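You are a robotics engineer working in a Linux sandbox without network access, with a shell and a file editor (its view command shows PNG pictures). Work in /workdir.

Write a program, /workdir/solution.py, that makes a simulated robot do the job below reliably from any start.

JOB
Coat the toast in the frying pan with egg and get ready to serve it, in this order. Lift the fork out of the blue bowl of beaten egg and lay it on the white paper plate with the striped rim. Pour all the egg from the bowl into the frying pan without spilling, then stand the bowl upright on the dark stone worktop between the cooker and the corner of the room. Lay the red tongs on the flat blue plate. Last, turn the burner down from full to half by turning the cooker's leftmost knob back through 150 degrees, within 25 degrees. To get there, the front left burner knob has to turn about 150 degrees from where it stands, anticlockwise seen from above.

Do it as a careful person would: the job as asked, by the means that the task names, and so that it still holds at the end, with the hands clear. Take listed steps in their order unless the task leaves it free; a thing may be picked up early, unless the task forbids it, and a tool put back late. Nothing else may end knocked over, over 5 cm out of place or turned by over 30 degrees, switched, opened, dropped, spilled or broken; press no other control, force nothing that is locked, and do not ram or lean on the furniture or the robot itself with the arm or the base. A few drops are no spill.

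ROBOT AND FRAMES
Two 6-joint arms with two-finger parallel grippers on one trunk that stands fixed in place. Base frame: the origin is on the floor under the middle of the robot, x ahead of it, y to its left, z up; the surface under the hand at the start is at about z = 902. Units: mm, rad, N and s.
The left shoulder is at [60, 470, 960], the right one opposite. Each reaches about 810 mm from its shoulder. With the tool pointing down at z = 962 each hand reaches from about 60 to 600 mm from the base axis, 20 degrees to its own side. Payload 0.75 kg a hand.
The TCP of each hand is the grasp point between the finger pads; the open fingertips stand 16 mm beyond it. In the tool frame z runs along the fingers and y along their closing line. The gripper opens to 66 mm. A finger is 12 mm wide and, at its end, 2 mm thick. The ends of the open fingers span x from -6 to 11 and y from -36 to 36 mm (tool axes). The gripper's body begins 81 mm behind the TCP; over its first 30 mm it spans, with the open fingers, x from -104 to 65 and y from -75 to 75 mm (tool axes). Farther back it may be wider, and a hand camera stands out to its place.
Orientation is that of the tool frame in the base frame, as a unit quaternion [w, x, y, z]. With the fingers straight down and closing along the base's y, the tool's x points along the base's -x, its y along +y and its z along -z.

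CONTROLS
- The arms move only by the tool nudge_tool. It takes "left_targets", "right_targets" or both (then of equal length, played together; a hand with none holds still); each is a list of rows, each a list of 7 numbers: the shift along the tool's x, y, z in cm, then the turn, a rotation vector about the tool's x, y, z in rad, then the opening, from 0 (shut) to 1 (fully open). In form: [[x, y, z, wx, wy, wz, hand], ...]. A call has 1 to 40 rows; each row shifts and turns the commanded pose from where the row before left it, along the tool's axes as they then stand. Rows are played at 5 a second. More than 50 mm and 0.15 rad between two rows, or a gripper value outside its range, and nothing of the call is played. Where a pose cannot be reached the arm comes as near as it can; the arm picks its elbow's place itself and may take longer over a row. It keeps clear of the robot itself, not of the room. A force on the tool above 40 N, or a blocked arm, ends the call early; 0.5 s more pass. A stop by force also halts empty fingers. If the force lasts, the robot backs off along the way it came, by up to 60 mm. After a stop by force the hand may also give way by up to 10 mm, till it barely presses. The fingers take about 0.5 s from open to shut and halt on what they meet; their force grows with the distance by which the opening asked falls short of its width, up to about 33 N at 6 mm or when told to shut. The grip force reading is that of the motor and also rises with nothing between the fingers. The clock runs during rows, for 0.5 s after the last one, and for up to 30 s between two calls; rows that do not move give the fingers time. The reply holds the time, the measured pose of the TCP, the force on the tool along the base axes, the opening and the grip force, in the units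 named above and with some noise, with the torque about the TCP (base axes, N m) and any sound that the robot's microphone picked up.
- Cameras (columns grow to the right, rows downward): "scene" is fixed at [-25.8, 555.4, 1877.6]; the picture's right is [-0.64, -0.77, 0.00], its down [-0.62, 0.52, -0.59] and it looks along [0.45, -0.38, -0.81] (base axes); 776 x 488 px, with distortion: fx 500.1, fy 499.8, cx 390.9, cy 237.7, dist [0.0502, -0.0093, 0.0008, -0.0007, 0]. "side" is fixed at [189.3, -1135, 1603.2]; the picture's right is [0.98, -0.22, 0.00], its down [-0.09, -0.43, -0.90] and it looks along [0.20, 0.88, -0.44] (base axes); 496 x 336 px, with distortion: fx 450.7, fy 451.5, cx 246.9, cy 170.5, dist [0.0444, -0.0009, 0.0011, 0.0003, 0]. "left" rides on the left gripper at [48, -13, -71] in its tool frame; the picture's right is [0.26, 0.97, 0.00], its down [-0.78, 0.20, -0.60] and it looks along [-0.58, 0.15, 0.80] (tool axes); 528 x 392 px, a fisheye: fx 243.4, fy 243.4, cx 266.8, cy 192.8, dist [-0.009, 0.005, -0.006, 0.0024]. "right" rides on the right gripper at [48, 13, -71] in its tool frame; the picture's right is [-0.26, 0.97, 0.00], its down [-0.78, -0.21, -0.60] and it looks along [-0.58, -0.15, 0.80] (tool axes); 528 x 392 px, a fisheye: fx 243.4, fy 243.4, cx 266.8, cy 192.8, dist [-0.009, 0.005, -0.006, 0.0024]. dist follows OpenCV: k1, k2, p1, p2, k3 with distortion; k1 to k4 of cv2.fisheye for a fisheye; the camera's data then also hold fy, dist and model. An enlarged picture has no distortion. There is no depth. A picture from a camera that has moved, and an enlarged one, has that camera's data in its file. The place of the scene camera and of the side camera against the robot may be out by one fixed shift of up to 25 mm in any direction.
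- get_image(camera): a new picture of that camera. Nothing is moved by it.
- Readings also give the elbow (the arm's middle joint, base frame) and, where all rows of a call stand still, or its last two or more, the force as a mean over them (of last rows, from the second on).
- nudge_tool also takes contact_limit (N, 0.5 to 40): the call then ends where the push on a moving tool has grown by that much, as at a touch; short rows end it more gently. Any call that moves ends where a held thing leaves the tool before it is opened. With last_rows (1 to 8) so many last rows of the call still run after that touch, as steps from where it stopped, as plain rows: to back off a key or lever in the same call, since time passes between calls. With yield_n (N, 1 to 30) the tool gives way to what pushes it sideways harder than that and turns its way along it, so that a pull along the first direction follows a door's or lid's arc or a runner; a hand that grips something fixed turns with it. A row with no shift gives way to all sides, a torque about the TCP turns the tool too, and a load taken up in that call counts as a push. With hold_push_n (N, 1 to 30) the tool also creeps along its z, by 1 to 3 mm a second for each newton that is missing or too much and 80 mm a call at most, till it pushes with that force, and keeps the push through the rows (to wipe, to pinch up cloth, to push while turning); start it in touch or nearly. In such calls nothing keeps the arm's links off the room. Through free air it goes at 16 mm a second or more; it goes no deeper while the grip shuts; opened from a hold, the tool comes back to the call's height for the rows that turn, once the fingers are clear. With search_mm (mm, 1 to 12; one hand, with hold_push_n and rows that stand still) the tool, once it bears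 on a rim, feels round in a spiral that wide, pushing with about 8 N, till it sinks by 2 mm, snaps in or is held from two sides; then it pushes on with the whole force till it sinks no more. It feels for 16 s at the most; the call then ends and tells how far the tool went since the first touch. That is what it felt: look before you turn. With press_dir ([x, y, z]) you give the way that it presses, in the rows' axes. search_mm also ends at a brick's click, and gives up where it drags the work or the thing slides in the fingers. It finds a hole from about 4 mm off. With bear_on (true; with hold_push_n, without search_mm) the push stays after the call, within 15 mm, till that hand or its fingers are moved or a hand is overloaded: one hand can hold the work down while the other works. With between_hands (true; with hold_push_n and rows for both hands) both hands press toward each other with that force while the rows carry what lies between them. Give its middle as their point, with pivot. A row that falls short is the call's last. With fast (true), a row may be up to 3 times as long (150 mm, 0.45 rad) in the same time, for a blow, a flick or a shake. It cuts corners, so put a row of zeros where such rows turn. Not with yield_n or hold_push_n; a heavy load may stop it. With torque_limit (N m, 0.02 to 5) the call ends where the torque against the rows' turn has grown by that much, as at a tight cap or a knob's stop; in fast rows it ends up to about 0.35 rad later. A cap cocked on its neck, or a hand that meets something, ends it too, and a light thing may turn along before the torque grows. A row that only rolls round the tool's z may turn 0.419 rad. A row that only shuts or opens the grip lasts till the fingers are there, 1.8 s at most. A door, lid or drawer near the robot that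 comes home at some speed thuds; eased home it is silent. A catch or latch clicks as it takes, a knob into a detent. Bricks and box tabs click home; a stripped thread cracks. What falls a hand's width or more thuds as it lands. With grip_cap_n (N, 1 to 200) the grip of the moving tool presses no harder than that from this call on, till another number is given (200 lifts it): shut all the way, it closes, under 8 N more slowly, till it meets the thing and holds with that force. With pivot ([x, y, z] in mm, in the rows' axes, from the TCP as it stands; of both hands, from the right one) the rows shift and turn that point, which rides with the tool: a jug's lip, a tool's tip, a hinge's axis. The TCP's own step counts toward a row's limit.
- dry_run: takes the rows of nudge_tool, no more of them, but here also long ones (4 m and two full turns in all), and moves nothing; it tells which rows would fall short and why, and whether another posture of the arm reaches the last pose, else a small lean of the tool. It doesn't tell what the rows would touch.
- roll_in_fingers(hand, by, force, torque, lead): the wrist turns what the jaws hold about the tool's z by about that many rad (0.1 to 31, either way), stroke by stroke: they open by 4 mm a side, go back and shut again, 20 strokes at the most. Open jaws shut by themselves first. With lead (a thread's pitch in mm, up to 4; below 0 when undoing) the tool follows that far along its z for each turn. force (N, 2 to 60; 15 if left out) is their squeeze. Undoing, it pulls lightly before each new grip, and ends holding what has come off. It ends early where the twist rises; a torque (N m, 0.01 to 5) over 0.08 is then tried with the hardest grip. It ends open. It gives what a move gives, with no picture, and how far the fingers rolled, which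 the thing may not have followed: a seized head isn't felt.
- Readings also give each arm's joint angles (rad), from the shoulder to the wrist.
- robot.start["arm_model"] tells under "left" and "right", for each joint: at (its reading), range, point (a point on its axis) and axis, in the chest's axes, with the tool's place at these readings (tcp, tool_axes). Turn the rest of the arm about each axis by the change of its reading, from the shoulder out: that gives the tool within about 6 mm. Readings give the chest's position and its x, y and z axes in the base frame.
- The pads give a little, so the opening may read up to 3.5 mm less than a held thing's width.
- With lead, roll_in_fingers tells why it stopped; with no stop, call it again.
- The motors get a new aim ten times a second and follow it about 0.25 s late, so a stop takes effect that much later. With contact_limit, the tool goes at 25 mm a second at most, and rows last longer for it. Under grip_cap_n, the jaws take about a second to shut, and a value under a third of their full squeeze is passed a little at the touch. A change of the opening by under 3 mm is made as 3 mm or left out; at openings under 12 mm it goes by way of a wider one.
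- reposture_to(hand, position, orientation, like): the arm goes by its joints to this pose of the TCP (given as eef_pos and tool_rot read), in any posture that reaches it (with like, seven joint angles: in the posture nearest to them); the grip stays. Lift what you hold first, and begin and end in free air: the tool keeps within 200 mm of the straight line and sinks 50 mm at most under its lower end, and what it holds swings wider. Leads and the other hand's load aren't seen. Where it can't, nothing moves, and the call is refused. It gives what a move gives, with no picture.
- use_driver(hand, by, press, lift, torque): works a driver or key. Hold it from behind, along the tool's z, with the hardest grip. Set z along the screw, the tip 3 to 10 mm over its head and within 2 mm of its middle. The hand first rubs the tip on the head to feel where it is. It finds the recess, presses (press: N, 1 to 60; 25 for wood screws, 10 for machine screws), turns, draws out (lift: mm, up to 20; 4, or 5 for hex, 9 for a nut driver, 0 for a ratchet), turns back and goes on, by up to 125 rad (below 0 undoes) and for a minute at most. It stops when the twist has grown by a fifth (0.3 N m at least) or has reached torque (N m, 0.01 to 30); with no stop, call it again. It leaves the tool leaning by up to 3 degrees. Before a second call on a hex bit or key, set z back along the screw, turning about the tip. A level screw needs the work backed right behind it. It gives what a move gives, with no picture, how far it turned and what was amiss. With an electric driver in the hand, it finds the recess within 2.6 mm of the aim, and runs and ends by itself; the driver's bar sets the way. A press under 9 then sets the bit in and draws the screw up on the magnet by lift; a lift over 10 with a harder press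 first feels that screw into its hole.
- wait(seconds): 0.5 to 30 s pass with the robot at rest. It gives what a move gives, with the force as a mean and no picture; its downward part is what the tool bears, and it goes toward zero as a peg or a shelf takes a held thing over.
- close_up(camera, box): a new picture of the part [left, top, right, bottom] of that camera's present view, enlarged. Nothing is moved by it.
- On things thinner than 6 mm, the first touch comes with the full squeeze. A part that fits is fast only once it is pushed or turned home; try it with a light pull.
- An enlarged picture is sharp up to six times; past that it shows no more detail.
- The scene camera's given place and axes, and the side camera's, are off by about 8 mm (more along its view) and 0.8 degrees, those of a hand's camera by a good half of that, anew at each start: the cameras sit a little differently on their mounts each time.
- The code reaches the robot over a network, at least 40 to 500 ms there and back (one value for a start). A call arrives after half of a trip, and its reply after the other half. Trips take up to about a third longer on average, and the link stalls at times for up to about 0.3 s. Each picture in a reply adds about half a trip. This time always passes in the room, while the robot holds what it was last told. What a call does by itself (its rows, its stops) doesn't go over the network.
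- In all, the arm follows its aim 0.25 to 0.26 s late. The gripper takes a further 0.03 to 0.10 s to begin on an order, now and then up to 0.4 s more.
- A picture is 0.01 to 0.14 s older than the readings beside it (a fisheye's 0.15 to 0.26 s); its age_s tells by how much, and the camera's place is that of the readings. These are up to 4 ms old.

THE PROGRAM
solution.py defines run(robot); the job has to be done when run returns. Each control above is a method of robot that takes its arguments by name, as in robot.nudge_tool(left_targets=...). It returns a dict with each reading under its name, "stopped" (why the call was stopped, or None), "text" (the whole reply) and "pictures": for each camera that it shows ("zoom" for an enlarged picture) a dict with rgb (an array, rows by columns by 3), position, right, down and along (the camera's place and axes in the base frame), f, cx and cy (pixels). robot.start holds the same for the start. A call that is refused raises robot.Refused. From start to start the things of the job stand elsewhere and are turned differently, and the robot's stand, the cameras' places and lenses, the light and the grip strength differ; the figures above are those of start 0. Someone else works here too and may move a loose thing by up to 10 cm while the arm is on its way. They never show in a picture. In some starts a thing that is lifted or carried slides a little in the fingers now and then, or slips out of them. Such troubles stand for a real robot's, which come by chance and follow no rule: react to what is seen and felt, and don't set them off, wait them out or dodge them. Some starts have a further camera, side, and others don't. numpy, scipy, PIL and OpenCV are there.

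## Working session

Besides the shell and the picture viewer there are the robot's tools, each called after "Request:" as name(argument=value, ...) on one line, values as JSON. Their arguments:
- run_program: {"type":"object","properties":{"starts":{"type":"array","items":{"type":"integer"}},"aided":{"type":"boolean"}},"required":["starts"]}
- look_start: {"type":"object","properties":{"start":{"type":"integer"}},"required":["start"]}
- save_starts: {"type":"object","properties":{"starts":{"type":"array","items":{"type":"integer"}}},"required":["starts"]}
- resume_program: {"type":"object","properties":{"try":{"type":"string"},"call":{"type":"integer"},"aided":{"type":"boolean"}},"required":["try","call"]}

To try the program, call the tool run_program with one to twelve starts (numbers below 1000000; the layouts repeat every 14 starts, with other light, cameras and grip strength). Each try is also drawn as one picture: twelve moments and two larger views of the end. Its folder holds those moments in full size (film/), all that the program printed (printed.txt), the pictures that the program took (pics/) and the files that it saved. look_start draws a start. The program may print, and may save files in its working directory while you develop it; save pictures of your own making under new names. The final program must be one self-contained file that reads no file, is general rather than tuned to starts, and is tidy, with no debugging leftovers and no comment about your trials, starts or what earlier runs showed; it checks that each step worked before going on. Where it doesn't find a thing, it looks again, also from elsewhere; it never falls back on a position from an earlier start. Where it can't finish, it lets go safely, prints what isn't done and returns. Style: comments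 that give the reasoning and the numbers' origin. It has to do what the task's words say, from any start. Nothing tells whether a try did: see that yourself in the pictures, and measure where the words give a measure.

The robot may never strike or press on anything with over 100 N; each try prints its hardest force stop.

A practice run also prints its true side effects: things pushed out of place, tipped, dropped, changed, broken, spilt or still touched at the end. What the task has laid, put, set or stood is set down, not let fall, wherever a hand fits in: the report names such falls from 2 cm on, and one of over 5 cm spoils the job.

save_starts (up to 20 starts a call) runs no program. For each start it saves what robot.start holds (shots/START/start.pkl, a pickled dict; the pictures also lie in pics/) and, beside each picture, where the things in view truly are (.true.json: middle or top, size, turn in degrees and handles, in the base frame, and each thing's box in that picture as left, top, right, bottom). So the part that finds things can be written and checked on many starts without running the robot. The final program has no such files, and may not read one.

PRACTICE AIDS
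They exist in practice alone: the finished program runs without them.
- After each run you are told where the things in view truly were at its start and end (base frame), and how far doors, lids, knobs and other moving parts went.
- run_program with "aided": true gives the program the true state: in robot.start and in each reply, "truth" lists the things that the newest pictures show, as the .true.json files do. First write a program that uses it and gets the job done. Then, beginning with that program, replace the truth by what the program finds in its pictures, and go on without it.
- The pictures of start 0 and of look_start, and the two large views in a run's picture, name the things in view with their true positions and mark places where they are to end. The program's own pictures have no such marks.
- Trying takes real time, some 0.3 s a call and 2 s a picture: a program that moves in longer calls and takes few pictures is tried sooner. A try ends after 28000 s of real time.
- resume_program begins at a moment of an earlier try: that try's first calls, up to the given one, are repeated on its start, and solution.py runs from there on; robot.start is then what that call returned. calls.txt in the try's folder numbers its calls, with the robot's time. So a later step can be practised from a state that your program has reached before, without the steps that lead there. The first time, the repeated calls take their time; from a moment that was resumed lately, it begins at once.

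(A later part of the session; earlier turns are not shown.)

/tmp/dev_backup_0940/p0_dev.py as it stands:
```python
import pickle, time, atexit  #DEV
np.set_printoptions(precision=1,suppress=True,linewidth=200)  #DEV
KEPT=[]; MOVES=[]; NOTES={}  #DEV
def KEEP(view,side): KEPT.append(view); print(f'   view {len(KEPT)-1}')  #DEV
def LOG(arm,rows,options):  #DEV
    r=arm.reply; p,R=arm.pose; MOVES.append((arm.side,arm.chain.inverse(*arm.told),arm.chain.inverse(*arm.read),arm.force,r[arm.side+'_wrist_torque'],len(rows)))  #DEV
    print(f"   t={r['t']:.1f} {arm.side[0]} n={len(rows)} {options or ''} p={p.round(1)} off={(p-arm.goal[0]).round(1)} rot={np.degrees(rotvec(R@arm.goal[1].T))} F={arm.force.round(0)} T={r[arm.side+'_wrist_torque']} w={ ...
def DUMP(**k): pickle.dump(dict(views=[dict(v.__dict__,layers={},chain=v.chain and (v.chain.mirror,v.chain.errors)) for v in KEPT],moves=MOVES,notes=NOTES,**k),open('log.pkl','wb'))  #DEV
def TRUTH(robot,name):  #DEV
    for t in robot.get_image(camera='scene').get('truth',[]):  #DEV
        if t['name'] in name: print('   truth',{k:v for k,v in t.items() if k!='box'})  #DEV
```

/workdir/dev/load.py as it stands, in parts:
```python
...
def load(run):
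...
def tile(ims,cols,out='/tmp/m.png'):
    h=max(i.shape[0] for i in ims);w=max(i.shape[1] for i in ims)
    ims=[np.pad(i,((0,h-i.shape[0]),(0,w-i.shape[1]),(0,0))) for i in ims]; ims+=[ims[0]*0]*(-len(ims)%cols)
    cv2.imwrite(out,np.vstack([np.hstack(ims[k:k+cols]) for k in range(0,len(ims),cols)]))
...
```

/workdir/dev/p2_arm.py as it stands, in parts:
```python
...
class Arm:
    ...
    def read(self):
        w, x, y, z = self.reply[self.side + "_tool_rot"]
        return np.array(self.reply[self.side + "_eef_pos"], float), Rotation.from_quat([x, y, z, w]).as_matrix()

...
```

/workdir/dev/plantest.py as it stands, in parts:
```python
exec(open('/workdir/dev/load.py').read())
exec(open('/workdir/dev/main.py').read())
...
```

Request:
run_program(starts=[0,2,5,4,6,7], aided=true)

```text
start 0: the program ran to its end; ended at 197 s after 111 calls; force stops 0; side effects: none; picture: runs/012_start0/film.png
truly, at the start (base frame, mm): salad fork middle [514.0, 307.0, 930.0], turned -175.0 degrees; paper plate middle [516.0, 536.0, 923.0], turned -8.0 degrees; plastic bowl middle [513.0, 308.0, 943.0], turned 175.0 degrees; frying pan middle [525.0, 45.0, 955.0], turned -179.0 degrees; corner worktop top [700.0, 460.0, 914.0], turned -90.0 degrees; tongs middle [465.0, -235.0, 929.0], turned -90.0 degrees; side plate middle [622.0, -250.0, 924.0], turned 94.0 degrees; front left burner knob middle [350.0, 102.0, 901.0], turned to 300.0 degrees (shut 0.0, open 300.0); front right burner knob middle [350.0, -482.0, 901.0], turned to 0.0 degrees (shut 0.0, open 300.0); rear right burner knob middle [350.0, -393.0, 901.0], turned to 0.0 degrees (shut 0.0, open 300.0); oven dial middle [339.0, -285.0, 899.0], turned to 0.0 degrees (shut 0.0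, open 280.0); butter pat middle [487.0, 521.0, 921.0]; rear left burner knob middle [350.0, 13.0, 901.0], turned to 0.0 degrees (shut 0.0, open 300.0)
truly, at the end (base frame, mm): salad fork middle [518.0, 537.0, 940.0], turned 179.0 degrees; paper plate middle [516.0, 536.0, 923.0], turned -8.0 degrees; plastic bowl middle [513.0, 308.0, 943.0], turned 175.0 degrees; frying pan middle [525.0, 45.0, 955.0], turned -179.0 degrees; corner worktop top [700.0, 460.0, 914.0], turned -90.0 degrees; tongs middle [465.0, -235.0, 929.0], turned -90.0 degrees; side plate middle [622.0, -250.0, 924.0], turned 94.0 degrees; front left burner knob middle [350.0, 102.0, 901.0], turned to 300.0 degrees (shut 0.0, open 300.0); rear right burner knob middle [350.0, -393.0, 901.0], turned to 0.0 degrees (shut 0.0, open 300.0); oven dial middle [339.0, -285.0, 899.0], turned to 0.0 degrees (shut 0.0, open 280.0); front right burner knob middle [350.0, -482.0, 901.0], turned to 0.0 degrees (shut 0.0, open 300.0); butter pat middle [487.0, 521.0, 921.0]; coffee maker switch middle [366.0, 738.0, 1126.0], slid to 0.0 (shut 0.0, open 16.0); coffee maker lid middle [364.0, 794.0, 1143.0], turned to -0.0 degrees (shut 0.0, open 95.0); rear left burner knob middle [350.0, 13.0, 901.0], turned to 0.0 degrees (shut 0.0, open 300.0)
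truly, parts that move: front left burner knob turns from 0 (shut) to 300 (open) degrees: 300 at the start, 300 to 300 on the way, 300 at the end; front right burner knob turns from 0 (shut) to 300 (open) degrees: 0 at the start, 0 to 0 on the way, 0 at the end; rear right burner knob turns from 0 (shut) to 300 (open) degrees: 0 at the start, 0 to 0 on the way, 0 at the end; oven dial turns from 0 (shut) to 280 (open) degrees: 0 at the start, 0 to 0 on the way, 0 at the end; rear left burner knob turns from 0 (shut) to 300 (open) degrees: 0 at the start, 0 to 0 on the way, 0 at the end; pan cabinet drawer slides from 0 (shut) to 392 (open) mm: 0 at the start, 0 to 0 on the way, 0 at the end; coffee maker switch slides from 0 (shut) to 16 (open) mm: 0 at the start, 0 to 0 on the way, 0 at the end; coffee maker lid turns from 0 (shut) to 95 (open) degrees: -0 at the start, -0 to -0 on the way, -0 at the end
  p=[ 498.  329. 1088.] off=[ 1.1  1.  -1.9] rot=[ 0.3 -0.  -0.3] m=57 F=[-18.   4. -11.] w=65.9 g=0.0 
   view 40 left wall=514
  > bowl Thing(at=array([515.9, 308. , 972.5]), score=0.0026019516487221905, ears=3.036872898470133)
  > rim grip 28.064214331423845 119.99999999999999 [ 87.  -6. -12.]
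   t=167.4 wall=524 l n=23  p=[ 476.  385. 1041.] off=[-1.2 -1.1  0.4] rot=[-0.2  0.2  0. ] m=144 F=[15. -5.  3.] w=65.9 g=0.0 
   view 41 left wall=527
  > bowl now Thing(at=array([514.5, 306.4, 972.4]), score=0.001993005932584228, ears=3.036872898470133)
   t=169.0 wall=529 l n=4  p=[476. 384. 996.] off=[-1.2 -2.   0.5] rot=[-0.7 -0.1 -0.6] m=113 F=[-0. -1.  7.] w=35.8 g=0.0 
   view 42 left wall=533
  > bowl now Thing(at=array([500.9, 311.4, 977.6]), score=0.0019794592766014057, ears=2.3387411976724017)
  > TAKE FAILED
   t=170.6 wall=535 l n=4  p=[ 476.  387. 1041.] off=[-1.8  1.1  0.5] rot=[0.1 0.2 0.2] m=144 F=[ 3.  0. -8.] w=35.8 g=0.0 
   t=176.0 wall=544 l n=23  p=[ 500.  327. 1088.] off=[ 2.6 -0.9 -1.6] rot=[0.1 0.1 1.1] m=55 F=[-19.   4. -11.] w=65.9 g=0.1 
   view 43 left wall=551
  > bowl Thing(at=array([516.2, 307.7, 972.6]), score=0.002502607443366485, ears=3.07177948351002)
  > rim grip 28.064214331423845 119.99999999999999 [ 87.  -6. -12.]
   t=182.9 wall=560 l n=23  p=[ 478.  384. 1038.] off=[-0.  -1.7 -2.7] rot=[-0.   0.3 -0.2] m=142 F=[14. -6.  4.] w=65.9 g=0.1 
   view 44 left wall=565
  > bowl now Thing(at=array([514.2, 306.5, 972. ]), score=0.001995715831954769, ears=3.036872898470133)
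   t=184.4 wall=567 l n=4  p=[ 478.  388. 1001.] off=[0.2 2.1 4.9] rot=[ 0.6 -0.6 -0.3] m=115 F=[ 0. -1.  7.] w=35.8 g=0.0 
   t=185.4 wall=568 l n=2  p=[478. 386. 996.] off=[-0.2  0.3  0.1] rot=[-0.3 -0.   0. ] m=114 F=[ 0. -0.  6.] w=35.8 g=0.0 
   view 45 left wall=571
  > bowl now Thing(at=array([502.3, 311.7, 981.3]), score=0.0018535639779042373, ears=2.199114857512855)
  > TAKE FAILED
   t=187.0 wall=573 l n=4  p=[ 475.  388. 1037.] off=[-2.4  1.5 -3.6] rot=[0.3 0.2 0. ] m=142 F=[ 3.  0. -9.] w=35.8 g=0.2 
Stopped while pouring the egg into the pan: the bowl can't be gripped.
Not done: pouring the egg into the pan; standing the bowl on the worktop; laying the tongs on the blue plate; turning the burner down
   t=193.5 wall=579 l n=26  p=[ 300.  376. 1149.] off=[0.2 0.3 3.5] rot=[-0.2 -1.   0.9] m=75 F=[ 8. -4.  1.] w=65.9 g=0.1 
   t=197.3 wall=587 r n=16  p=[ 301. -379. 1147.] off=[ 0.9 -2.6  1. ] rot=[-0.5 -0.1 -0.1] m=65 F=[12.  5. 10.] w=65.9 g=0.1

start 2: the program ran to its end; ended at 173 s after 117 calls; force stops 0; side effects: none; picture: runs/012_start2/film.png
truly, at the start (base frame, mm): salad fork middle [514.0, 267.0, 930.0], turned -6.0 degrees; paper plate middle [459.0, 484.0, 923.0], turned -175.0 degrees; plastic bowl middle [515.0, 266.0, 943.0], turned -16.0 degrees; frying pan middle [466.0, 25.0, 955.0], turned 155.0 degrees; corner worktop top [650.0, 410.0, 914.0], turned -90.0 degrees; tongs middle [415.0, -285.0, 929.0], turned -90.0 degrees; side plate middle [581.0, -330.0, 924.0], turned -9.0 degrees; front left burner knob middle [300.0, 52.0, 901.0], turned to 300.0 degrees (shut 0.0, open 300.0); rear right burner knob middle [300.0, -443.0, 901.0], turned to 0.0 degrees (shut 0.0, open 300.0); front right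 burner knob middle [300.0, -532.0, 901.0], turned to 0.0 degrees (shut 0.0, open 300.0); oven dial middle [289.0, -335.0, 899.0], turned to 0.0 degrees (shut 0.0, open 280.0); rear left burner knob middle [300.0, -37.0, 901.0], turned to 0.0 degrees (shut 0.0, open 300.0); buttered toast middle [539.0, -8.0, 926.0]
truly, at the end (base frame, mm): salad fork middle [461.0, 487.0, 940.0], turned 0.0 degrees; paper plate middle [459.0, 484.0, 923.0], turned -175.0 degrees; plastic bowl middle [515.0, 266.0, 943.0], turned -16.0 degrees; frying pan middle [466.0, 25.0, 955.0], turned 155.0 degrees; corner worktop top [650.0, 410.0, 914.0], turned -90.0 degrees; tongs middle [415.0, -285.0, 929.0], turned -90.0 degrees; side plate middle [581.0, -330.0, 924.0], turned -9.0 degrees; front left burner knob middle [300.0, 52.0, 901.0], turned to 300.0 degrees (shut 0.0, open 300.0); oven dial middle [289.0, -335.0, 899.0], turned to 0.0 degrees (shut 0.0, open 280.0); rear right burner knob middle [300.0, -443.0, 901.0], turned to 0.0 degrees (shut 0.0, open 300.0); front right burner knob middle [300.0, -532.0, 901.0], turned to 0.0 degrees (shut 0.0, open 300.0); butter pat middle [484.0, 505.0, 921.0]; coffee maker lid middle [314.0, 744.0, 1143.0], turned to -0.0 degrees (shut 0.0, open 95.0); steel carafe middle [326.0, 734.0, 980.0], turned -32.0 degrees; rear left burner knob middle [300.0, -37.0, 901.0], turned to 0.0 degrees (shut 0.0, open 300.0); coffee maker middle [306.0, 785.0, 1026.0], turned 10.0 degrees
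truly, parts that move: front left burner knob turns from 0 (shut) to 300 (open) degrees: 300 at the start, 300 to 300 on the way, 300 at the end; rear right burner knob turns from 0 (shut) to 300 (open) degrees: 0 at the start, 0 to 0 on the way, 0 at the end; front right burner knob turns from 0 (shut) to 300 (open) degrees: 0 at the start, 0 to 0 on the way, 0 at the end; oven dial turns from 0 (shut) to 280 (open) degrees: 0 at the start, 0 to 0 on the way, 0 at the end; rear left burner knob turns from 0 (shut) to 300 (open) degrees: 0 at the start, 0 to 0 on the way, 0 at the end; coffee maker lid turns from 0 (shut) to 95 (open) degrees: -0 at the start, -0 to -0 on the way, -0 at the end; coffee maker switch slides from 0 (shut) to 16 (open) mm: 0 at the start, 0 to 0 on the way, 0 at the end; right browning dial turns from 0 (shut) to 250 (open) degrees: 100 at the start, 100 to 100 on the way, 100 at the end
 wall=463 l n=6  p=[ 512.  267. 1020.] off=[-0.7  0.2 -2.2] rot=[0.2 0.4 0.2] m=46 F=[-2.  1.  4.] w=66.0 g=0.1 
   view 43 left wall=469
  > grip [0. 0. 5.] hover Thing(at=array([511.7, 267.4, 937.6]), score=0.6297909021377563, yaw=6.178465552059927)
   t=148.3 wall=472 l n=4  p=[512. 267. 974.] off=[-0.5  0.1 -3.5] rot=[ 0.2  0.  -0.2] m=67 F=[ 24. -11.   4.] w=30.0 g=0.0 
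   t=149.5 wall=473 l n=2  p=[511. 268. 976.] off=[-2.1  0.7 -1.1] rot=[ 0.2  0.5 -0.1] m=66 F=[-4.  1. -9.] w=30.0 g=0.1 
   view 44 left wall=476
  > low Thing(at=array([509.7, 271.2, 937.6]), score=0.43871814012527466, yaw=0.10471975511965978)
   t=151.8 wall=479 l n=5  p=[513. 267. 947.] off=[ 0.3 -0.2  4.5] rot=[-0.2 -0.3 -0.1] m=78 F=[ 4. -3.  6.] w=30.0 g=0.1 
   t=152.8 wall=481 l n=2  p=[513. 267. 947.] off=[ 0.2 -0.1  4.1] rot=[-0.2 -0.3 -0.1] m=78 F=[ 4. -2.  5.] w=30.0 g=0.1 
   t=153.9 wall=483 l n=2  p=[514. 267. 943.] off=[ 0.9 -0.1  0.3] rot=[-0.2 -0.1  0.2] m=78 F=[-4.  2.  2.] w=30.0 g=0.1 
   t=155.4 wall=492 l n=3  p=[513. 267. 942.] off=[ 0.3  0.1 -1. ] rot=[-0.2 -0.1  0.2] m=79 F=[ 7. -3.  8.] w=7.3 g=32.6 
   t=156.9 wall=495 l n=4  p=[514. 267. 961.] off=[ 1.2 -0.2 -1.2] rot=[0.1 0.3 0.2] m=70 F=[-3.  2. -9.] w=7.3 g=32.1 
  > lay 0.6030580244815091 0.0
   t=160.4 wall=501 l n=14  p=[ 460.  485. 1005.] off=[-1.2 -1.2  2.4] rot=[-0.1 -0.5 -0.1] m=139 F=[20.  0.  5.] w=7.3 g=32.7 
   view 45 left wall=504
  > plate Thing(at=array([460.3, 485.8, 926.9]), score=0.00275787461661443)
   t=162.2 wall=507 l n=4  p=[460. 487. 969.] off=[-0.   1.5  1.6] rot=[-0.1 -0.  -0.3] m=155 F=[4. 0. 7.] w=7.3 g=33.0 
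   t=164.1 wall=513 l n=6  p=[461. 487. 952.] off=[0.3 1.4 4.4] rot=[ 0.  -0.3 -0.3] m=163 F=[ 7.  2. 21.] w=7.3 g=33.2 
   t=165.4 wall=515 l n=2  p=[461. 486. 947.] off=[ 0.3  0.6 -0.9] rot=[ 0.  -0.1 -0.3] m=165 F=[3. 1. 7.] w=30.3 g=0.1 
   t=167.6 wall=518 l n=7  p=[ 461.  486. 1031.] off=[ 0.4 -0.3 -1.8] rot=[ 0.   0.6 -0.2] m=121 F=[ -1.  -1. -10.] w=30.3 g=0.1 
Stopped while laying the fork on the paper plate: the fork won't stay on the plate.
Not done: laying the fork on the paper plate; pouring the egg into the pan; standing the bowl on the worktop; laying the tongs on the blue plate; turning the burner down
   t=170.7 wall=523 l n=11  p=[ 299.  381. 1147.] off=[-1.3  5.4  1.6] rot=[-0.2 -1.3  0.3] m=74 F=[  1.   1. -10.] w=66.0 g=0.1 
   t=172.8 wall=526 r n=7  p=[ 299. -378. 1148.] off=[-0.9 -1.7  2.4] rot=[ 0.2 -0.6 -0. ] m=73 F=[11.  5. 10.] w=66.0 g=0.1

start 5: the program ran to its end; ended at 231 s after 110 calls; force stops 0; side effects: none; picture: runs/012_start5/film.png
truly, at the start (base frame, mm): salad fork middle [564.0, 267.0, 930.0], turned -6.0 degrees; paper plate middle [533.0, 519.0, 923.0], turned 72.0 degrees; plastic bowl middle [565.0, 266.0, 943.0], turned -16.0 degrees; frying pan middle [516.0, 25.0, 955.0], turned 155.0 degrees; corner worktop top [700.0, 410.0, 914.0], turned -90.0 degrees; tongs middle [465.0, -285.0, 929.0], turned -90.0 degrees; side plate middle [620.0, -270.0, 924.0], turned -90.0 degrees; front left burner knob middle [350.0, 52.0, 901.0], turned to 300.0 degrees (shut 0.0, open 300.0); rear right burner knob middle [350.0, -443.0, 901.0], turned to 0.0 degrees (shut 0.0, open 300.0); front right burner knob middle [350.0, -532.0, 901.0], turned to 0.0 degrees (shut 0.0, open 300.0); oven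 dial middle [339.0, -335.0, 899.0], turned to 0.0 degrees (shut 0.0, open 280.0); rear left burner knob middle [350.0, -37.0, 901.0], turned to 0.0 degrees (shut 0.0, open 300.0)
truly, at the end (base frame, mm): salad fork middle [543.0, 521.0, 936.0], turned 0.0 degrees; paper plate middle [533.0, 519.0, 923.0], turned 72.0 degrees; plastic bowl middle [565.0, 266.0, 943.0], turned -16.0 degrees; frying pan middle [516.0, 25.0, 955.0], turned 155.0 degrees; corner worktop top [700.0, 410.0, 914.0], turned -90.0 degrees; tongs middle [465.0, -285.0, 929.0], turned -90.0 degrees; side plate middle [620.0, -270.0, 924.0], turned -90.0 degrees; front left burner knob middle [350.0, 52.0, 901.0], turned to 300.0 degrees (shut 0.0, open 300.0); oven dial middle [339.0, -335.0, 899.0], turned to 0.0 degrees (shut 0.0, open 280.0); rear right burner knob middle [350.0, -443.0, 901.0], turned to 0.0 degrees (shut 0.0, open 300.0); front right burner knob middle [350.0, -532.0, 901.0], turned to 0.0 degrees (shut 0.0, open 300.0); butter pat middle [542.0, 488.0, 921.0]; coffee maker lid middle [364.0, 744.0, 1143.0], turned to -0.0 degrees (shut 0.0, open 95.0); steel carafe middle [376.0, 734.0, 980.0], turned -32.0 degrees; rear left burner knob middle [350.0, -37.0, 901.0], turned to 0.0 degrees (shut 0.0, open 300.0); coffee maker middle [356.0, 785.0, 1026.0], turned 10.0 degrees
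truly, parts that move: front left burner knob turns from 0 (shut) to 300 (open) degrees: 300 at the start, 300 to 300 on the way, 300 at the end; rear right burner knob turns from 0 (shut) to 300 (open) degrees: 0 at the start, 0 to 0 on the way, 0 at the end; front right burner knob turns from 0 (shut) to 300 (open) degrees: 0 at the start, 0 to 0 on the way, 0 at the end; oven dial turns from 0 (shut) to 280 (open) degrees: 0 at the start, 0 to 0 on the way, 0 at the end; rear left burner knob turns from 0 (shut) to 300 (open) degrees: 0 at the start, 0 to 0 on the way, 0 at the end; coffee maker switch slides from 0 (shut) to 16 (open) mm: 0 at the start, 0 to 0 on the way, 0 at the end; coffee maker lid turns from 0 (shut) to 95 (open) degrees: -0 at the start, -0 to -0 on the way, -0 at the end; pan cabinet drawer slides from 0 (shut) to 392 (open) mm: 0 at the start, 0 to 0 on the way, 0 at the end
 525.  346. 1035.] off=[-2.1  0.4 -3.9] rot=[ 0.   0.4 -0.1] m=137 F=[ 1.  0. -9.] w=35.9 g=0.0 
   t=191.8 wall=520 l n=23  p=[ 528.  295. 1084.] off=[ 0.7 -0.   1.4] rot=[ 0.3 -0.2 -0.2] m=58 F=[10. -5.  3.] w=65.8 g=0.0 
   view 40 left wall=529
  > bowl Thing(at=array([563.4, 266.1, 970.7]), score=0.0029389432873746825, ears=2.8623399732707004)
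  > rim grip 47.259638350973916 119.99999999999999 [ 87.   -7.7 -12. ]
   t=198.9 wall=538 l n=23  p=[ 526.  345. 1038.] off=[-0.5 -0.4 -1.1] rot=[ 0.1 -0.1 -0.2] m=137 F=[ 14. -10.   3.] w=65.8 g=0.0 
   view 41 left wall=541
  > bowl now Thing(at=array([562.7, 266. , 969.9]), score=0.002201274302368752, ears=2.827433388230814)
   t=201.2 wall=543 l n=4  p=[527. 346. 996.] off=[0.3 0.6 2.1] rot=[-0.2 -0.1  0.3] m=117 F=[ 1. -2.  6.] w=35.9 g=0.1 
   view 42 left wall=547
  > bowl now Thing(at=array([546.3, 268.2, 986.8]), score=0.001721092190568588, ears=2.0943951023931953)
  > TAKE FAILED
   t=203.4 wall=549 l n=4  p=[ 525.  346. 1036.] off=[-1.7  0.9 -3.1] rot=[0.1 0.8 0. ] m=140 F=[ 0. -1. -9.] w=35.9 g=0.1 
   t=209.1 wall=558 l n=23  p=[ 527.  295. 1082.] off=[ 0.1  0.2 -0.4] rot=[0.4 0.1 0.2] m=59 F=[ 9. -4. -1.] w=65.8 g=0.0 
   view 43 left wall=562
  > bowl Thing(at=array([563.4, 266. , 970.6]), score=0.002900409811802864, ears=2.8623399732707004)
  > rim grip 47.300326520576924 119.99999999999999 [ 87.   -7.7 -12. ]
   t=216.4 wall=570 l n=23  p=[ 527.  345. 1041.] off=[0.4 0.1 2.4] rot=[-0.2 -0.6  0.1] m=138 F=[13. -9.  2.] w=65.8 g=0.1 
   view 44 left wall=577
  > bowl now Thing(at=array([562.6, 265.8, 969.8]), score=0.0022269719643567857, ears=2.827433388230814)
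   t=218.6 wall=579 l n=4  p=[527. 344. 995.] off=[-0.1 -0.9  1.5] rot=[-0.3  0.  -0.3] m=115 F=[ 1. -2.  6.] w=35.9 g=0.0 
   view 45 left wall=584
  > bowl now Thing(at=array([546.4, 268.2, 985.7]), score=0.0017307934948259493, ears=2.0943951023931953)
  > TAKE FAILED
   t=220.8 wall=586 l n=4  p=[ 525.  347. 1036.] off=[-1.9  2.1 -2.6] rot=[0.1 0.6 0.2] m=139 F=[ 2. -0. -9.] w=35.9 g=0.1 
Stopped while pouring the egg into the pan: the bowl can't be gripped.
Not done: pouring the egg into the pan; standing the bowl on the worktop; laying the tongs on the blue plate; turning the burner down
   t=227.1 wall=594 l n=26  p=[ 299.  380. 1146.] off=[-1.3  3.6  2. ] rot=[ 0.3 -0.4  0.4] m=75 F=[10. -6.  6.] w=65.8 g=0.1 
   t=231.0 wall=598 r n=15  p=[ 300. -376. 1147.] off=[0.2 0.4 3.1] rot=[-0.3 -0.4 -0. ] m=65 F=[11.  4.  6.] w=66.0 g=0.0

start 4: the program ran to its end; ended at 147 s after 105 calls; force stops 0; side effects: none; picture: runs/012_start4/film.png
truly, at the start (base frame, mm): salad fork middle [564.0, 267.0, 930.0], turned -6.0 degrees; paper plate middle [584.0, 514.0, 923.0], turned 0.0 degrees; plastic bowl middle [565.0, 266.0, 943.0], turned -16.0 degrees; frying pan middle [516.0, 25.0, 955.0], turned 155.0 degrees; corner worktop top [700.0, 410.0, 914.0], turned -90.0 degrees; tongs middle [465.0, -285.0, 929.0], turned -90.0 degrees; side plate middle [618.0, -324.0, 924.0], turned -95.0 degrees; front left burner knob middle [350.0, 52.0, 901.0], turned to 300.0 degrees (shut 0.0, open 300.0); rear right burner knob middle [350.0, -443.0, 901.0], turned to 0.0 degrees (shut 0.0, open 300.0); front right burner knob middle [350.0, -532.0, 901.0], turned to 0.0 degrees (shut 0.0, open 300.0); oven dial middle [339.0, -335.0, 899.0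], turned to 0.0 degrees (shut 0.0, open 280.0); rear left burner knob middle [350.0, -37.0, 901.0], turned to 0.0 degrees (shut 0.0, open 300.0)
truly, at the end (base frame, mm): salad fork middle [564.0, 267.0, 930.0], turned -6.0 degrees; paper plate middle [584.0, 514.0, 923.0], turned 0.0 degrees; plastic bowl middle [565.0, 266.0, 943.0], turned -16.0 degrees; frying pan middle [516.0, 25.0, 955.0], turned 155.0 degrees; corner worktop top [700.0, 410.0, 914.0], turned -90.0 degrees; tongs middle [465.0, -285.0, 929.0], turned -90.0 degrees; side plate middle [618.0, -324.0, 924.0], turned -95.0 degrees; front left burner knob middle [350.0, 52.0, 901.0], turned to 300.0 degrees (shut 0.0, open 300.0); oven dial middle [339.0, -335.0, 899.0], turned to 0.0 degrees (shut 0.0, open 280.0); rear right burner knob middle [350.0, -443.0, 901.0], turned to 0.0 degrees (shut 0.0, open 300.0); front right burner knob middle [350.0, -532.0, 901.0], turned to 0.0 degrees (shut 0.0, open 300.0); coffee maker switch middle [366.0, 688.0, 1126.0], slid to 0.0 (shut 0.0, open 16.0); butter pat middle [557.0, 496.0, 921.0]; coffee maker lid middle [364.0, 744.0, 1143.0], turned to -0.0 degrees (shut 0.0, open 95.0); steel carafe middle [376.0, 734.0, 980.0], turned -32.0 degrees; rear left burner knob middle [350.0, -37.0, 901.0], turned to 0.0 degrees (shut 0.0, open 300.0)
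truly, parts that move: front left burner knob turns from 0 (shut) to 300 (open) degrees: 300 at the start, 300 to 300 on the way, 300 at the end; rear right burner knob turns from 0 (shut) to 300 (open) degrees: 0 at the start, 0 to 0 on the way, 0 at the end; front right burner knob turns from 0 (shut) to 300 (open) degrees: 0 at the start, 0 to 0 on the way, 0 at the end; oven dial turns from 0 (shut) to 280 (open) degrees: 0 at the start, 0 to 0 on the way, 0 at the end; rear left burner knob turns from 0 (shut) to 300 (open) degrees: 0 at the start, 0 to 0 on the way, 0 at the end; pan cabinet drawer slides from 0 (shut) to 392 (open) mm: 0 at the start, 0 to 0 on the way, 0 at the end; coffee maker switch slides from 0 (shut) to 16 (open) mm: 0 at the start, 0 to 0 on the way, 0 at the end; coffee maker lid turns from 0 (shut) to 95 (open) degrees: -0 at the start, -0 to -0 on the way, -0 at the end
ot=[ 0.  -0.4  0. ] m=45 F=[-4.  1. -9.] w=29.9 g=0.1 
   t=126.1 wall=452 l n=6  p=[ 539.  290. 1043.] off=[ 2.3 -0.5  0.5] rot=[-0.4 -0.6  0.1] m=57 F=[20. -8.  5.] w=66.1 g=0.1 
   view 39 left wall=454
  > fork Thing(at=array([559.3, 267.3, 936.2]), score=0.560233473777771, yaw=6.126105674500097)
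   t=128.3 wall=457 l n=5  p=[ 556.  270. 1017.] off=[-2.4  2.1 -4.5] rot=[ 0.   0.7 -0.3] m=51 F=[-21.  11.  -7.] w=66.1 g=0.0 
   view 40 left wall=462
  > grip [-1.   0.   4.9] hover Thing(at=array([560. , 267.7, 936.2]), score=0.5438922643661499, yaw=6.178465552059927)
   t=130.3 wall=465 l n=4  p=[556. 269. 975.] off=[-2.6  1.1 -1.3] rot=[0.4 0.6 0.1] m=67 F=[ 3. -0.  6.] w=29.9 g=0.0 
   t=131.3 wall=466 l n=2  p=[559. 267. 977.] off=[ 0.5 -0.8  1.2] rot=[ 0.  -0.1  0. ] m=66 F=[-18.   8.  -4.] w=29.9 g=0.1 
   view 41 left wall=469
  > low Thing(at=array([564.4, 297.8, 936.2]), score=0.4421059787273407, yaw=1.5882496193148399)
  > TAKE FAILED
   t=133.3 wall=471 l n=4  p=[ 557.  268. 1022.] off=[-1.4 -0.1  0.5] rot=[ 0.2  0.2 -0.2] m=48 F=[ 7. -3. -4.] w=29.9 g=0.1 
   t=135.1 wall=473 l n=6  p=[ 538.  291. 1044.] off=[1.6 0.8 1.5] rot=[-0.5 -0.4 -0.1] m=57 F=[22. -9.  5.] w=66.1 g=0.1 
   view 42 left wall=477
  > fork Thing(at=array([559. , 267.2, 936.2]), score=0.5580430626869202, yaw=6.126105674500097)
   t=137.5 wall=480 l n=6  p=[ 560.  268. 1020.] off=[ 2.4  1.1 -0.7] rot=[-0.3 -0.2 -0.1] m=48 F=[-21.   9.  -8.] w=66.1 g=0.0 
   view 43 left wall=483
  > grip [-1.   0.   4.9] hover Thing(at=array([560.5, 267.6, 936.2]), score=0.5300737619400024, yaw=6.178465552059927)
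   t=139.5 wall=486 l n=4  p=[560. 267. 978.] off=[ 1.8 -0.5  1.8] rot=[-0.1 -0.2 -0.2] m=65 F=[22. -9.  4.] w=29.9 g=0.1 
   view 44 left wall=489
  > low Thing(at=array([566.1, 297.8, 936.2]), score=0.42041072249412537, yaw=1.6057029118347832)
  > TAKE FAILED
   t=141.6 wall=493 l n=4  p=[ 557.  267. 1020.] off=[-1.  -0.7 -0.7] rot=[ 0.3  0.1 -0. ] m=48 F=[-1.  0. -9.] w=29.9 g=0.1 
Stopped while laying the fork on the paper plate: the fork won't stay on the plate.
Not done: laying the fork on the paper plate; pouring the egg into the pan; standing the bowl on the worktop; laying the tongs on the blue plate; turning the burner down
   t=145.0 wall=497 l n=14  p=[ 294.  380. 1147.] off=[-5.8  3.7  2.8] rot=[ 0.  -0.9  0.7] m=76 F=[11. -6.  7.] w=66.1 g=0.1 
   t=146.9 wall=503 r n=6  p=[ 298. -375. 1146.] off=[-2.3  1.3  2.3] rot=[ 0.1 -0.8 -0.1] m=68 F=[13.  4. 12.] w=66.1 g=0.0

start 6: the program ran to its end; ended at 449 s after 278 calls; force stops 0; side effects: none; picture: runs/012_start6/film.png
truly, at the start (base frame, mm): salad fork middle [514.0, 267.0, 930.0], turned -6.0 degrees; paper plate middle [549.0, 593.0, 923.0], turned 30.0 degrees; plastic bowl middle [515.0, 266.0, 943.0], turned -16.0 degrees; frying pan middle [466.0, 25.0, 955.0], turned 155.0 degrees; corner worktop top [650.0, 410.0, 914.0], turned -90.0 degrees; tongs middle [415.0, -285.0, 929.0], turned -90.0 degrees; side plate middle [570.0, -270.0, 924.0], turned -90.0 degrees; front left burner knob middle [300.0, 52.0, 901.0], turned to 300.0 degrees (shut 0.0, open 300.0); rear right burner knob middle [300.0, -443.0, 901.0], turned to 0.0 degrees (shut 0.0, open 300.0); front right burner knob middle [300.0, -532.0, 901.0], turned to 0.0 degrees (shut 0.0, open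 300.0); oven dial middle [289.0, -335.0, 899.0], turned to 0.0 degrees (shut 0.0, open 280.0); rear left burner knob middle [300.0, -37.0, 901.0], turned to 0.0 degrees (shut 0.0, open 300.0)
truly, at the end (base frame, mm): salad fork middle [554.0, 594.0, 939.0], turned -2.0 degrees; paper plate middle [549.0, 593.0, 923.0], turned 30.0 degrees; plastic bowl middle [532.0, 280.0, 943.0], turned -6.0 degrees; frying pan middle [466.0, 25.0, 955.0], turned 155.0 degrees; corner worktop top [650.0, 410.0, 914.0], turned -90.0 degrees; tongs middle [595.0, -288.0, 946.0], turned -137.0 degrees; side plate middle [585.0, -277.0, 924.0], turned -87.0 degrees; front left burner knob middle [300.0, 52.0, 901.0], turned to 300.0 degrees (shut 0.0, open 300.0); oven dial middle [289.0, -335.0, 899.0], turned to 0.0 degrees (shut 0.0, open 280.0); rear right burner knob middle [300.0, -443.0, 901.0], turned to 0.0 degrees (shut 0.0, open 300.0); front right burner knob middle [300.0, -532.0, 901.0], turned to 0.0 degrees (shut 0.0, open 300.0); coffee maker lid middle [314.0, 744.0, 1143.0], turned to -0.0 degrees (shut 0.0, open 95.0); butter pat middle [535.0, 564.0, 921.0]; steel carafe middle [326.0, 734.0, 980.0], turned -32.0 degrees; rear left burner knob middle [300.0, -37.0, 901.0], turned to 0.0 degrees (shut 0.0, open 300.0); coffee maker middle [306.0, 785.0, 1026.0], turned 10.0 degrees
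truly, parts that move: front left burner knob turns from 0 (shut) to 300 (open) degrees: 300 at the start, 300 to 300 on the way, 300 at the end; rear right burner knob turns from 0 (shut) to 300 (open) degrees: 0 at the start, 0 to 0 on the way, 0 at the end; front right burner knob turns from 0 (shut) to 300 (open) degrees: 0 at the start, 0 to 0 on the way, 0 at the end; oven dial turns from 0 (shut) to 280 (open) degrees: 0 at the start, 0 to 0 on the way, 0 at the end; rear left burner knob turns from 0 (shut) to 300 (open) degrees: 0 at the start, 0 to 0 on the way, 0 at the end; coffee maker lid turns from 0 (shut) to 95 (open) degrees: -0 at the start, -0 to -0 on the way, -0 at the end; coffee maker switch slides from 0 (shut) to 16 (open) mm: 0 at the start, 0 to 0 on the way, 0 at the end; right browning dial turns from 0 (shut) to 250 (open) degrees: 100 at the start, 100 to 100 on the way, 100 at the end
=[ 448. -300.  940.] off=[-0.6  1.5  0.7] rot=[ 0.3 -0.   0.2] m=140 F=[-2.  0.  5.] w=11.9 g=31.6 
   t=418.9 wall=1219 r n=4  p=[ 444. -302.  951.] off=[-4.8 -0.4 -7.9] rot=[-0.1  0.9 -0.2] m=150 F=[ -0.   1. -12.] w=11.9 g=31.7 
  > lay 1.4500359649455552 -135.0
   t=421.7 wall=1224 r n=11  p=[ 609. -261.  996.] off=[ 0.1 -3.3 -6.9] rot=[-0.9  1.   0.4] m=43 F=[-19.  -6.  -4.] w=11.9 g=31.4 
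   view 97 right wall=1227
  > plate None
   t=424.3 wall=1233 r n=9  p=[ 598. -354. 1097.] off=[ 3.8  4.6 -9.4] rot=[0.1 0.9 0.4] m=21 F=[ -9.  -1. -13.] w=11.9 g=31.4 
   view 98 right wall=1239
  > plate from above Thing(at=array([ 594.1, -282.6,  941.7]), score=0.0012809154658608012)
  > lay 0.087440095707362 -135.0
   t=426.7 wall=1244 r n=8  p=[ 611. -264. 1025.] off=[-1.8 -0.2 21.5] rot=[ 1.  -2.  -0.2] m=42 F=[5. 1. 7.] w=11.9 g=31.5 
   view 99 right wall=1247
  > plate Thing(at=array([ 595.5, -277.4,  937.3]), score=0.0030472612377440526)
   t=428.7 wall=1251 r n=6  p=[ 615. -260.  968.] off=[ 0.3 -1.3 -0.6] rot=[-0.2 -0.4  0.2] m=54 F=[2. 1. 4.] w=11.9 g=31.1 
   t=430.3 wall=1254 r n=5  p=[ 616. -257.  956.] off=[1.6 1.6 8. ] rot=[ 0.3 -0.5 -0.3] m=57 F=[16.  4. 18.] w=11.9 g=30.8 
   t=431.7 wall=1257 r n=2  p=[ 614. -256.  950.] off=[-0.7  2.8  1.3] rot=[ 0.3  0.1 -0.3] m=59 F=[1. 1. 6.] w=65.7 g=0.0 
   t=433.7 wall=1260 r n=7  p=[ 615. -261. 1029.] off=[ 0.2 -2.1 -4.4] rot=[-0.3  0.7 -0. ] m=27 F=[-28.  -8. -11.] w=65.7 g=0.0 
   t=435.7 wall=1263 r n=7  p=[ 546. -299. 1100.] off=[ 4.4  3.4 -2. ] rot=[ 0.1 -0.2  0.4] m=35 F=[26. 10. 10.] w=65.7 g=0.0 
   view 100 right wall=1267
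  > tongs Thing(at=array([ 601.1, -272.8,  946.1]), score=0.5875658392906189, yaw=3.9095375244672983)
   t=439.5 wall=1271 r n=13  p=[ 296. -377. 1148.] off=[-4.  -1.6  1. ] rot=[ 0.4 -1.1 -0. ] m=69 F=[12.  4.  8.] w=65.7 g=0.0 
  > STEP turning the burner down
   t=443.3 wall=1276 l n=16  p=[ 259.   62. 1064.] off=[2.1 1.8 1.4] rot=[ 0.1 -1.2  0.2] m=75 F=[-7. 18. -8.] w=66.0 g=0.1 
   view 101 left wall=1279
  > knob None (array([311.6,  46.8, 890.8]), 59.99999999999999, 0.23605481) [0.3 0.2 0.1 0.1 0.3]
Stopped while turning the burner down: the pan's handle is in the way of the knob.
Not done: turning the burner down
   t=447.7 wall=1285 l n=15  p=[ 298.  378. 1151.] off=[-2.   2.1  4.3] rot=[-0.4 -0.9  0.7] m=71 F=[ 2. -3. -9.] w=66.0 g=0.1 
   t=449.1 wall=1288 r n=4  p=[ 296. -376. 1145.] off=[-4.4 -0.7 -1.7] rot=[ 0.2  0.3 -0. ] m=66 F=[-10.  -5. -12.] w=65.7 g=0.0

start 7: the program ran to its end; ended at 699 s after 347 calls; force stops 0; side effects: none; picture: runs/012_start7/film.png
truly, at the start (base frame, mm): salad fork middle [564.0, 267.0, 930.0], turned -6.0 degrees; paper plate middle [525.0, 502.0, 923.0], turned -70.0 degrees; plastic bowl middle [565.0, 266.0, 943.0], turned -16.0 degrees; frying pan middle [516.0, 25.0, 955.0], turned 155.0 degrees; corner worktop top [700.0, 410.0, 914.0], turned -90.0 degrees; tongs middle [465.0, -285.0, 929.0], turned -90.0 degrees; side plate middle [629.0, -314.0, 924.0], turned -103.0 degrees; front left burner knob middle [350.0, 52.0, 901.0], turned to 300.0 degrees (shut 0.0, open 300.0); rear right burner knob middle [350.0, -443.0, 901.0], turned to 0.0 degrees (shut 0.0, open 300.0); front right burner knob middle [350.0, -532.0, 901.0], turned to 0.0 degrees (shut 0.0, open 300.0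); oven dial middle [339.0, -335.0, 899.0], turned to 0.0 degrees (shut 0.0, open 280.0); rear left burner knob middle [350.0, -37.0, 901.0], turned to 0.0 degrees (shut 0.0, open 300.0)
truly, at the end (base frame, mm): salad fork middle [534.0, 502.0, 937.0], turned -16.0 degrees; paper plate middle [525.0, 502.0, 923.0], turned -70.0 degrees; plastic bowl middle [581.0, 284.0, 943.0], turned -5.0 degrees; frying pan middle [516.0, 25.0, 955.0], turned 155.0 degrees; corner worktop top [700.0, 410.0, 914.0], turned -90.0 degrees; tongs middle [458.0, -290.0, 929.0], turned -96.0 degrees; side plate middle [629.0, -314.0, 924.0], turned -103.0 degrees; front left burner knob middle [350.0, 52.0, 901.0], turned to 300.0 degrees (shut 0.0, open 300.0); oven dial middle [339.0, -335.0, 899.0], turned to 0.0 degrees (shut 0.0, open 280.0); rear right burner knob middle [350.0, -443.0, 901.0], turned to 0.0 degrees (shut 0.0, open 300.0); front right burner knob middle [350.0, -532.0, 901.0], turned to 0.0 degrees (shut 0.0, open 300.0); coffee maker switch middle [366.0, 688.0, 1126.0], slid to 0.0 (shut 0.0, open 16.0); butter pat middle [498.0, 521.0, 921.0]; coffee maker lid middle [364.0, 744.0, 1143.0], turned to -0.0 degrees (shut 0.0, open 95.0); steel carafe middle [376.0, 734.0, 980.0], turned -32.0 degrees; rear left burner knob middle [350.0, -37.0, 901.0], turned to 0.0 degrees (shut 0.0, open 300.0)
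truly, parts that move: front left burner knob turns from 0 (shut) to 300 (open) degrees: 300 at the start, 300 to 300 on the way, 300 at the end; rear right burner knob turns from 0 (shut) to 300 (open) degrees: 0 at the start, 0 to 0 on the way, 0 at the end; front right burner knob turns from 0 (shut) to 300 (open) degrees: 0 at the start, 0 to 0 on the way, 0 at the end; oven dial turns from 0 (shut) to 280 (open) degrees: 0 at the start, 0 to 0 on the way, 0 at the end; rear left burner knob turns from 0 (shut) to 300 (open) degrees: 0 at the start, 0 to 0 on the way, 0 at the end; pan cabinet drawer slides from 0 (shut) to 392 (open) mm: 0 at the start, 0 to 0 on the way, 0 at the end; coffee maker switch slides from 0 (shut) to 16 (open) mm: 0 at the start, 0 to 0 on the way, 0 at the end; coffee maker lid turns from 0 (shut) to 95 (open) degrees: -0 at the start, -0 to -0 on the way, -0 at the end
35 r n=9  p=[ 619. -346. 1001.] off=[-2.2 -3.  -2.8] rot=[ 0.3  0.7 -0.4] m=55 F=[-1.  0.  4.] w=11.8 g=32.2 
   view 119 right wall=1639
  > plate None
   t=656.2 wall=1644 r n=9  p=[ 563. -269. 1114.] off=[ 1.9 -2.6  1.4] rot=[-0.1 -0.1 -0.3] m=32 F=[ -2.  -2. -11.] w=11.8 g=32.0 
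   view 120 right wall=1648
  > plate from above Thing(at=array([ 637.6, -314.5,  938.7]), score=0.001490089167591206)
  > lay 0.07107590434814703 59.99999999999999
   t=659.1 wall=1653 r n=9  p=[ 623. -341. 1003.] off=[ 2.2  2.5 -0.7] rot=[-0.2 -0.1 -0.4] m=51 F=[-2.  1.  4.] w=11.8 g=31.7 
   view 121 right wall=1655
  > plate None
   t=661.9 wall=1660 r n=9  p=[ 558. -258. 1112.] off=[-3.2  3.9 -0.9] rot=[-0.2  0.2  0.3] m=34 F=[  1.  -1. -10.] w=11.8 g=31.7 
   view 122 right wall=1667
  > plate from above Thing(at=array([ 636.8, -314.6,  940.4]), score=0.0014858148446579348)
  > lay 0.014915895437591864 59.99999999999999
   t=664.8 wall=1671 r n=9  p=[ 619. -344.  997.] off=[-1.4 -0.2 -6.4] rot=[-0.2  0.9  0.2] m=54 F=[-16.  -2.  -4.] w=11.8 g=31.7 
   view 123 right wall=1674
  > plate None
   t=667.6 wall=1679 r n=9  p=[ 561. -264. 1106.] off=[ 0.1  0.1 -2.2] rot=[-0.1  0.  -0.3] m=34 F=[ 3.  0. -8.] w=11.8 g=32.0 
   view 124 right wall=1682
  > plate from above Thing(at=array([ 637.3, -314.6,  939.7]), score=0.0015054318993377805)
   t=683.5 wall=1713 r n=70  p=[ 457. -257. 1016.] off=[ 2.   0.  -3.9] rot=[ 0.5 -0.1 -0.3] m=61 F=[19. 15.  5.] w=11.8 g=32.0 
   t=685.4 wall=1717 r n=6  p=[ 455. -257.  961.] off=[ 0.  -0.5  5.9] rot=[ 0.3 -0.4 -0.5] m=84 F=[3. 2. 6.] w=11.8 g=31.6 
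   t=686.5 wall=1722 r n=2  p=[ 454. -256.  954.] off=[-0.2  0.5 -0.5] rot=[ 0. -0.  0.] m=85 F=[3. 2. 6.] w=11.8 g=32.4 
   t=688.2 wall=1725 r n=5  p=[ 456. -256.  938.] off=[1.  0.6 3. ] rot=[-0.2 -0.3  0.5] m=90 F=[10.  9. 15.] w=11.8 g=31.9 
   t=689.8 wall=1728 r n=2  p=[ 454. -256.  934.] off=[-0.3  0.7 -0.5] rot=[-0.2  0.1  0.2] m=91 F=[3. 4. 6.] w=66.1 g=0.0 
   t=691.9 wall=1732 r n=7  p=[ 455. -254. 1023.] off=[0.1 2.6 3.5] rot=[ 0.3 -0.2  0.5] m=58 F=[-2. -2. -9.] w=66.1 g=0.0 
Stopped while laying the tongs on the blue plate: the tongs won't stay on the plate.
Not done: laying the tongs on the blue plate; turning the burner down
   t=695.0 wall=1737 l n=12  p=[ 298.  379. 1151.] off=[-1.6  3.4  3.2] rot=[-0.5 -1.  -0.1] m=66 F=[10. -4.  6.] w=65.7 g=0.0 
   t=699.1 wall=1744 r n=17  p=[ 296. -378. 1153.] off=[-3.8 -1.8  5.4] rot=[ 0.7 -1.7  0.7] m=83 F=[10.  6.  6.] w=66.1 g=0.1
```

```bash
cd /workdir && grep -v "^   t=" runs/012_start6/printed.txt | sed -n '40,200p' | awk '/view/{printf "[%s] ",$2; next}{print}' | cut -c1-150 | sed 's/Thing(at=array(//; s/score=\(0\.[0-9]\{4\}\)[0-9]*/\1/; s/\(\.[0-9][0-9]\)[0-9]\{6,\}/\1/g'
```

```text
  > grip [0. 0. 5.] hover [514.3, 265.7, 939.1]), 0.5422, yaw=6.23)
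[26]   > low [514. , 269.6, 939.1]), 0.4552, yaw=0.13)
  > lay 0.30 0.0
[27]   > plate [548.2, 593.6, 926.9]), 0.0024)
[28]   > fork [550.3, 595.4, 949.1]), 0.5153, yaw=0.05)
  > STEP pouring the egg into the pan
[29]   > pan [548.4, -10.3, 969. ]), 0.0026)
[30]   > right sees pan [535.9,  -8. , 965.3]), 0.0017)
[31]   > bowl [518.2, 265. , 974.2]), 0.0024, ears=2.89)
  > rim grip 29.56 100.0 [ 87.   -7.7 -12. ]
[32]   > bowl now [516.9, 266.2, 972.4]), 0.0016, ears=2.86)
[33]   > bowl now [516.2, 264.9, 975. ]), 0.0018, ears=2.89)
  > pour 8.30 (array([-135.,  135.]), 0)
[34]   > held bowl [ 3.5 -6.1  7.3] 0.67 [-3.3  4.7 -0. ]
  > pan [544.6, -14.2, 975.3]), 0.0014)
[35] [36]   > held bowl [ 0.8 -5.   8.2] 1.68 [-2.8  4.6  0. ]
[37]   > egg nan 0.22
  > STEP standing the bowl on the worktop
  > stand [525.8 277.  974.1] 105.00
[38]   > bowl [534.9, 279.5, 974.5]), 0.0024, ears=3.03)
  > STEP laying the tongs on the blue plate
[39]   > tongs None
[40]   > tongs None
[41]   > tongs [ 412.8, -282.8,  932.1]), 0.5276, yaw=4.72)
[42]   > grip [-31.7   0.    7.8] hover [ 408.8, -286.8,  932.1]), 0.5264, yaw=4.71)
[43]   > low [ 408.8, -284.9,  932.1]), 0.4963, yaw=4.72)
  > lay 8.70 -29.99
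[44]   > plate None
[45]   > plate from above [ 579.5, -269.5,  939.9]), 0.0021)
  > lay 7.85 45.0
[46]   > plate None
[47]   > plate from above [ 580.9, -270.1,  937.9]), 0.0015)
  > lay 1.75 45.0
[48]   > plate None
[49]   > plate from above [ 580.4, -270. ,  938. ]), 0.0017)
  > lay 0.79 45.0
[50]   > plate None
[51]   > plate from above [ 580.8, -270.3,  937.5]), 0.0015)
[52]   > tongs [ 410.6, -286. ,  932.1]), 0.4772, yaw=4.69)
[53]   > grip [-26.7  -0.    7.3] hover [ 438.6, -306. ,  932.1]), 0.3586, yaw=4.38)
[54]   > tongs [ 438.6, -328. ,  932.1]), 0.4079, yaw=4.31)
[55]   > tongs [ 438.6, -328. ,  932.1]), 0.4336, yaw=4.31)
[56]   > grip [-26.7  -0.    7.3] hover [ 440.6, -320. ,  932.1]), 0.4186, yaw=4.31)
[57]   > low [ 443.4, -315.5,  932.1]), 0.4268, yaw=4.31)
  > lay 0.74 -119.99
[58]   > plate None
[59]   > plate from above None
[60]   > plate from above [ 586.7, -271.8,  940.1]), 0.0020)
  > lay 1.59 -135.0
[61]   > plate None
[62]   > plate from above [ 587. , -275. ,  939.2]), 0.0017)
  > lay 0.02 -135.0
[63]   > plate None
[64]   > plate from above [ 587. , -275.5,  939.3]), 0.0017)
  > lay 0.02 -135.0
[65]   > plate None
[66]   > plate from above [ 587.1, -275.2,  939.2]), 0.0017)
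[67]   > tongs [ 439.3, -326.1,  932.1]), 0.5293, yaw=4.25)
[68]   > grip [-26.7  -0.    7.3] hover [ 441.3, -318.1,  932.1]), 0.4136, yaw=4.25)
[69]   > low [ 445.7, -311.3,  932.1]), 0.4209, yaw=4.25)
  > lay 0.42 -119.99
[70]   > plate None
[71]   > plate from above None
[72]   > plate from above [ 594.3, -276.2,  940.3]), 0.0019)
  > lay 1.54 -135.0
[73]   > plate None
[74]   > plate from above None
[75]   > plate from above [ 594.3, -276.7,  939.5]), 0.0022)
  > lay 0.01 -135.0
[76]   > plate None
[77]   > plate from above None
[78]   > plate from above [ 594.7, -276.5,  939.4]), 0.0022)
  > lay 0.20 -135.0
[79]   > plate None
[80]   > plate from above [ 594. , -280.8,  941.6]), 0.0017)
[81]   > tongs [ 435.6, -328.3,  932.1]), 0.5404, yaw=4.20)
[82]   > grip [-26.7  -0.    7.3] hover [ 439.6, -320.3,  932.1]), 0.4274, yaw=4.20)
[83]   > low [ 445.3, -312.1,  932.1]), 0.4216, yaw=4.22)
  > lay 1.65 -135.0
[84]   > plate None
[85]   > plate from above None
[86]   > plate from above [ 594.3, -276.2,  939.5]), 0.0023)
  > lay 0.10 -135.0
[87]   > plate None
[88]   > plate from above [ 594. , -280.9,  940.8]), 0.0016)
  > lay 0.01 -135.0
[89]   > plate None
[90]   > plate from above [ 594.1, -280.8,  940.5]), 0.0017)
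  > lay 0.03 -135.0
[91]   > plate None
[92]   > plate from above None
[93]   > plate from above [ 594.6, -276.8,  939.3]), 0.0022)
[94] 
```

```bash
cd /workdir && cat > dev/show.py <<'E'
exec(open('/workdir/dev/load.py').read())
# show.py cols run:i,j run:k ...
ims=[]
for a in sys.argv[2:]:
    run,ids=a.split(':'); V,d=load(run)
    for i in map(int,ids.split(',')):
        im=V[i].rgb[...,::-1].copy(); cv2.putText(im,f'{run} {i}',(3,14),0,0.5,(0,255,255),1); ims.append(im)
tile(ims,int(sys.argv[1]))
E
python3 dev/show.py 3 012_start0:41,42 012_start4:39,40,41 012_start7:119,120 012_start6:99,100
```

```text
(no output)
```

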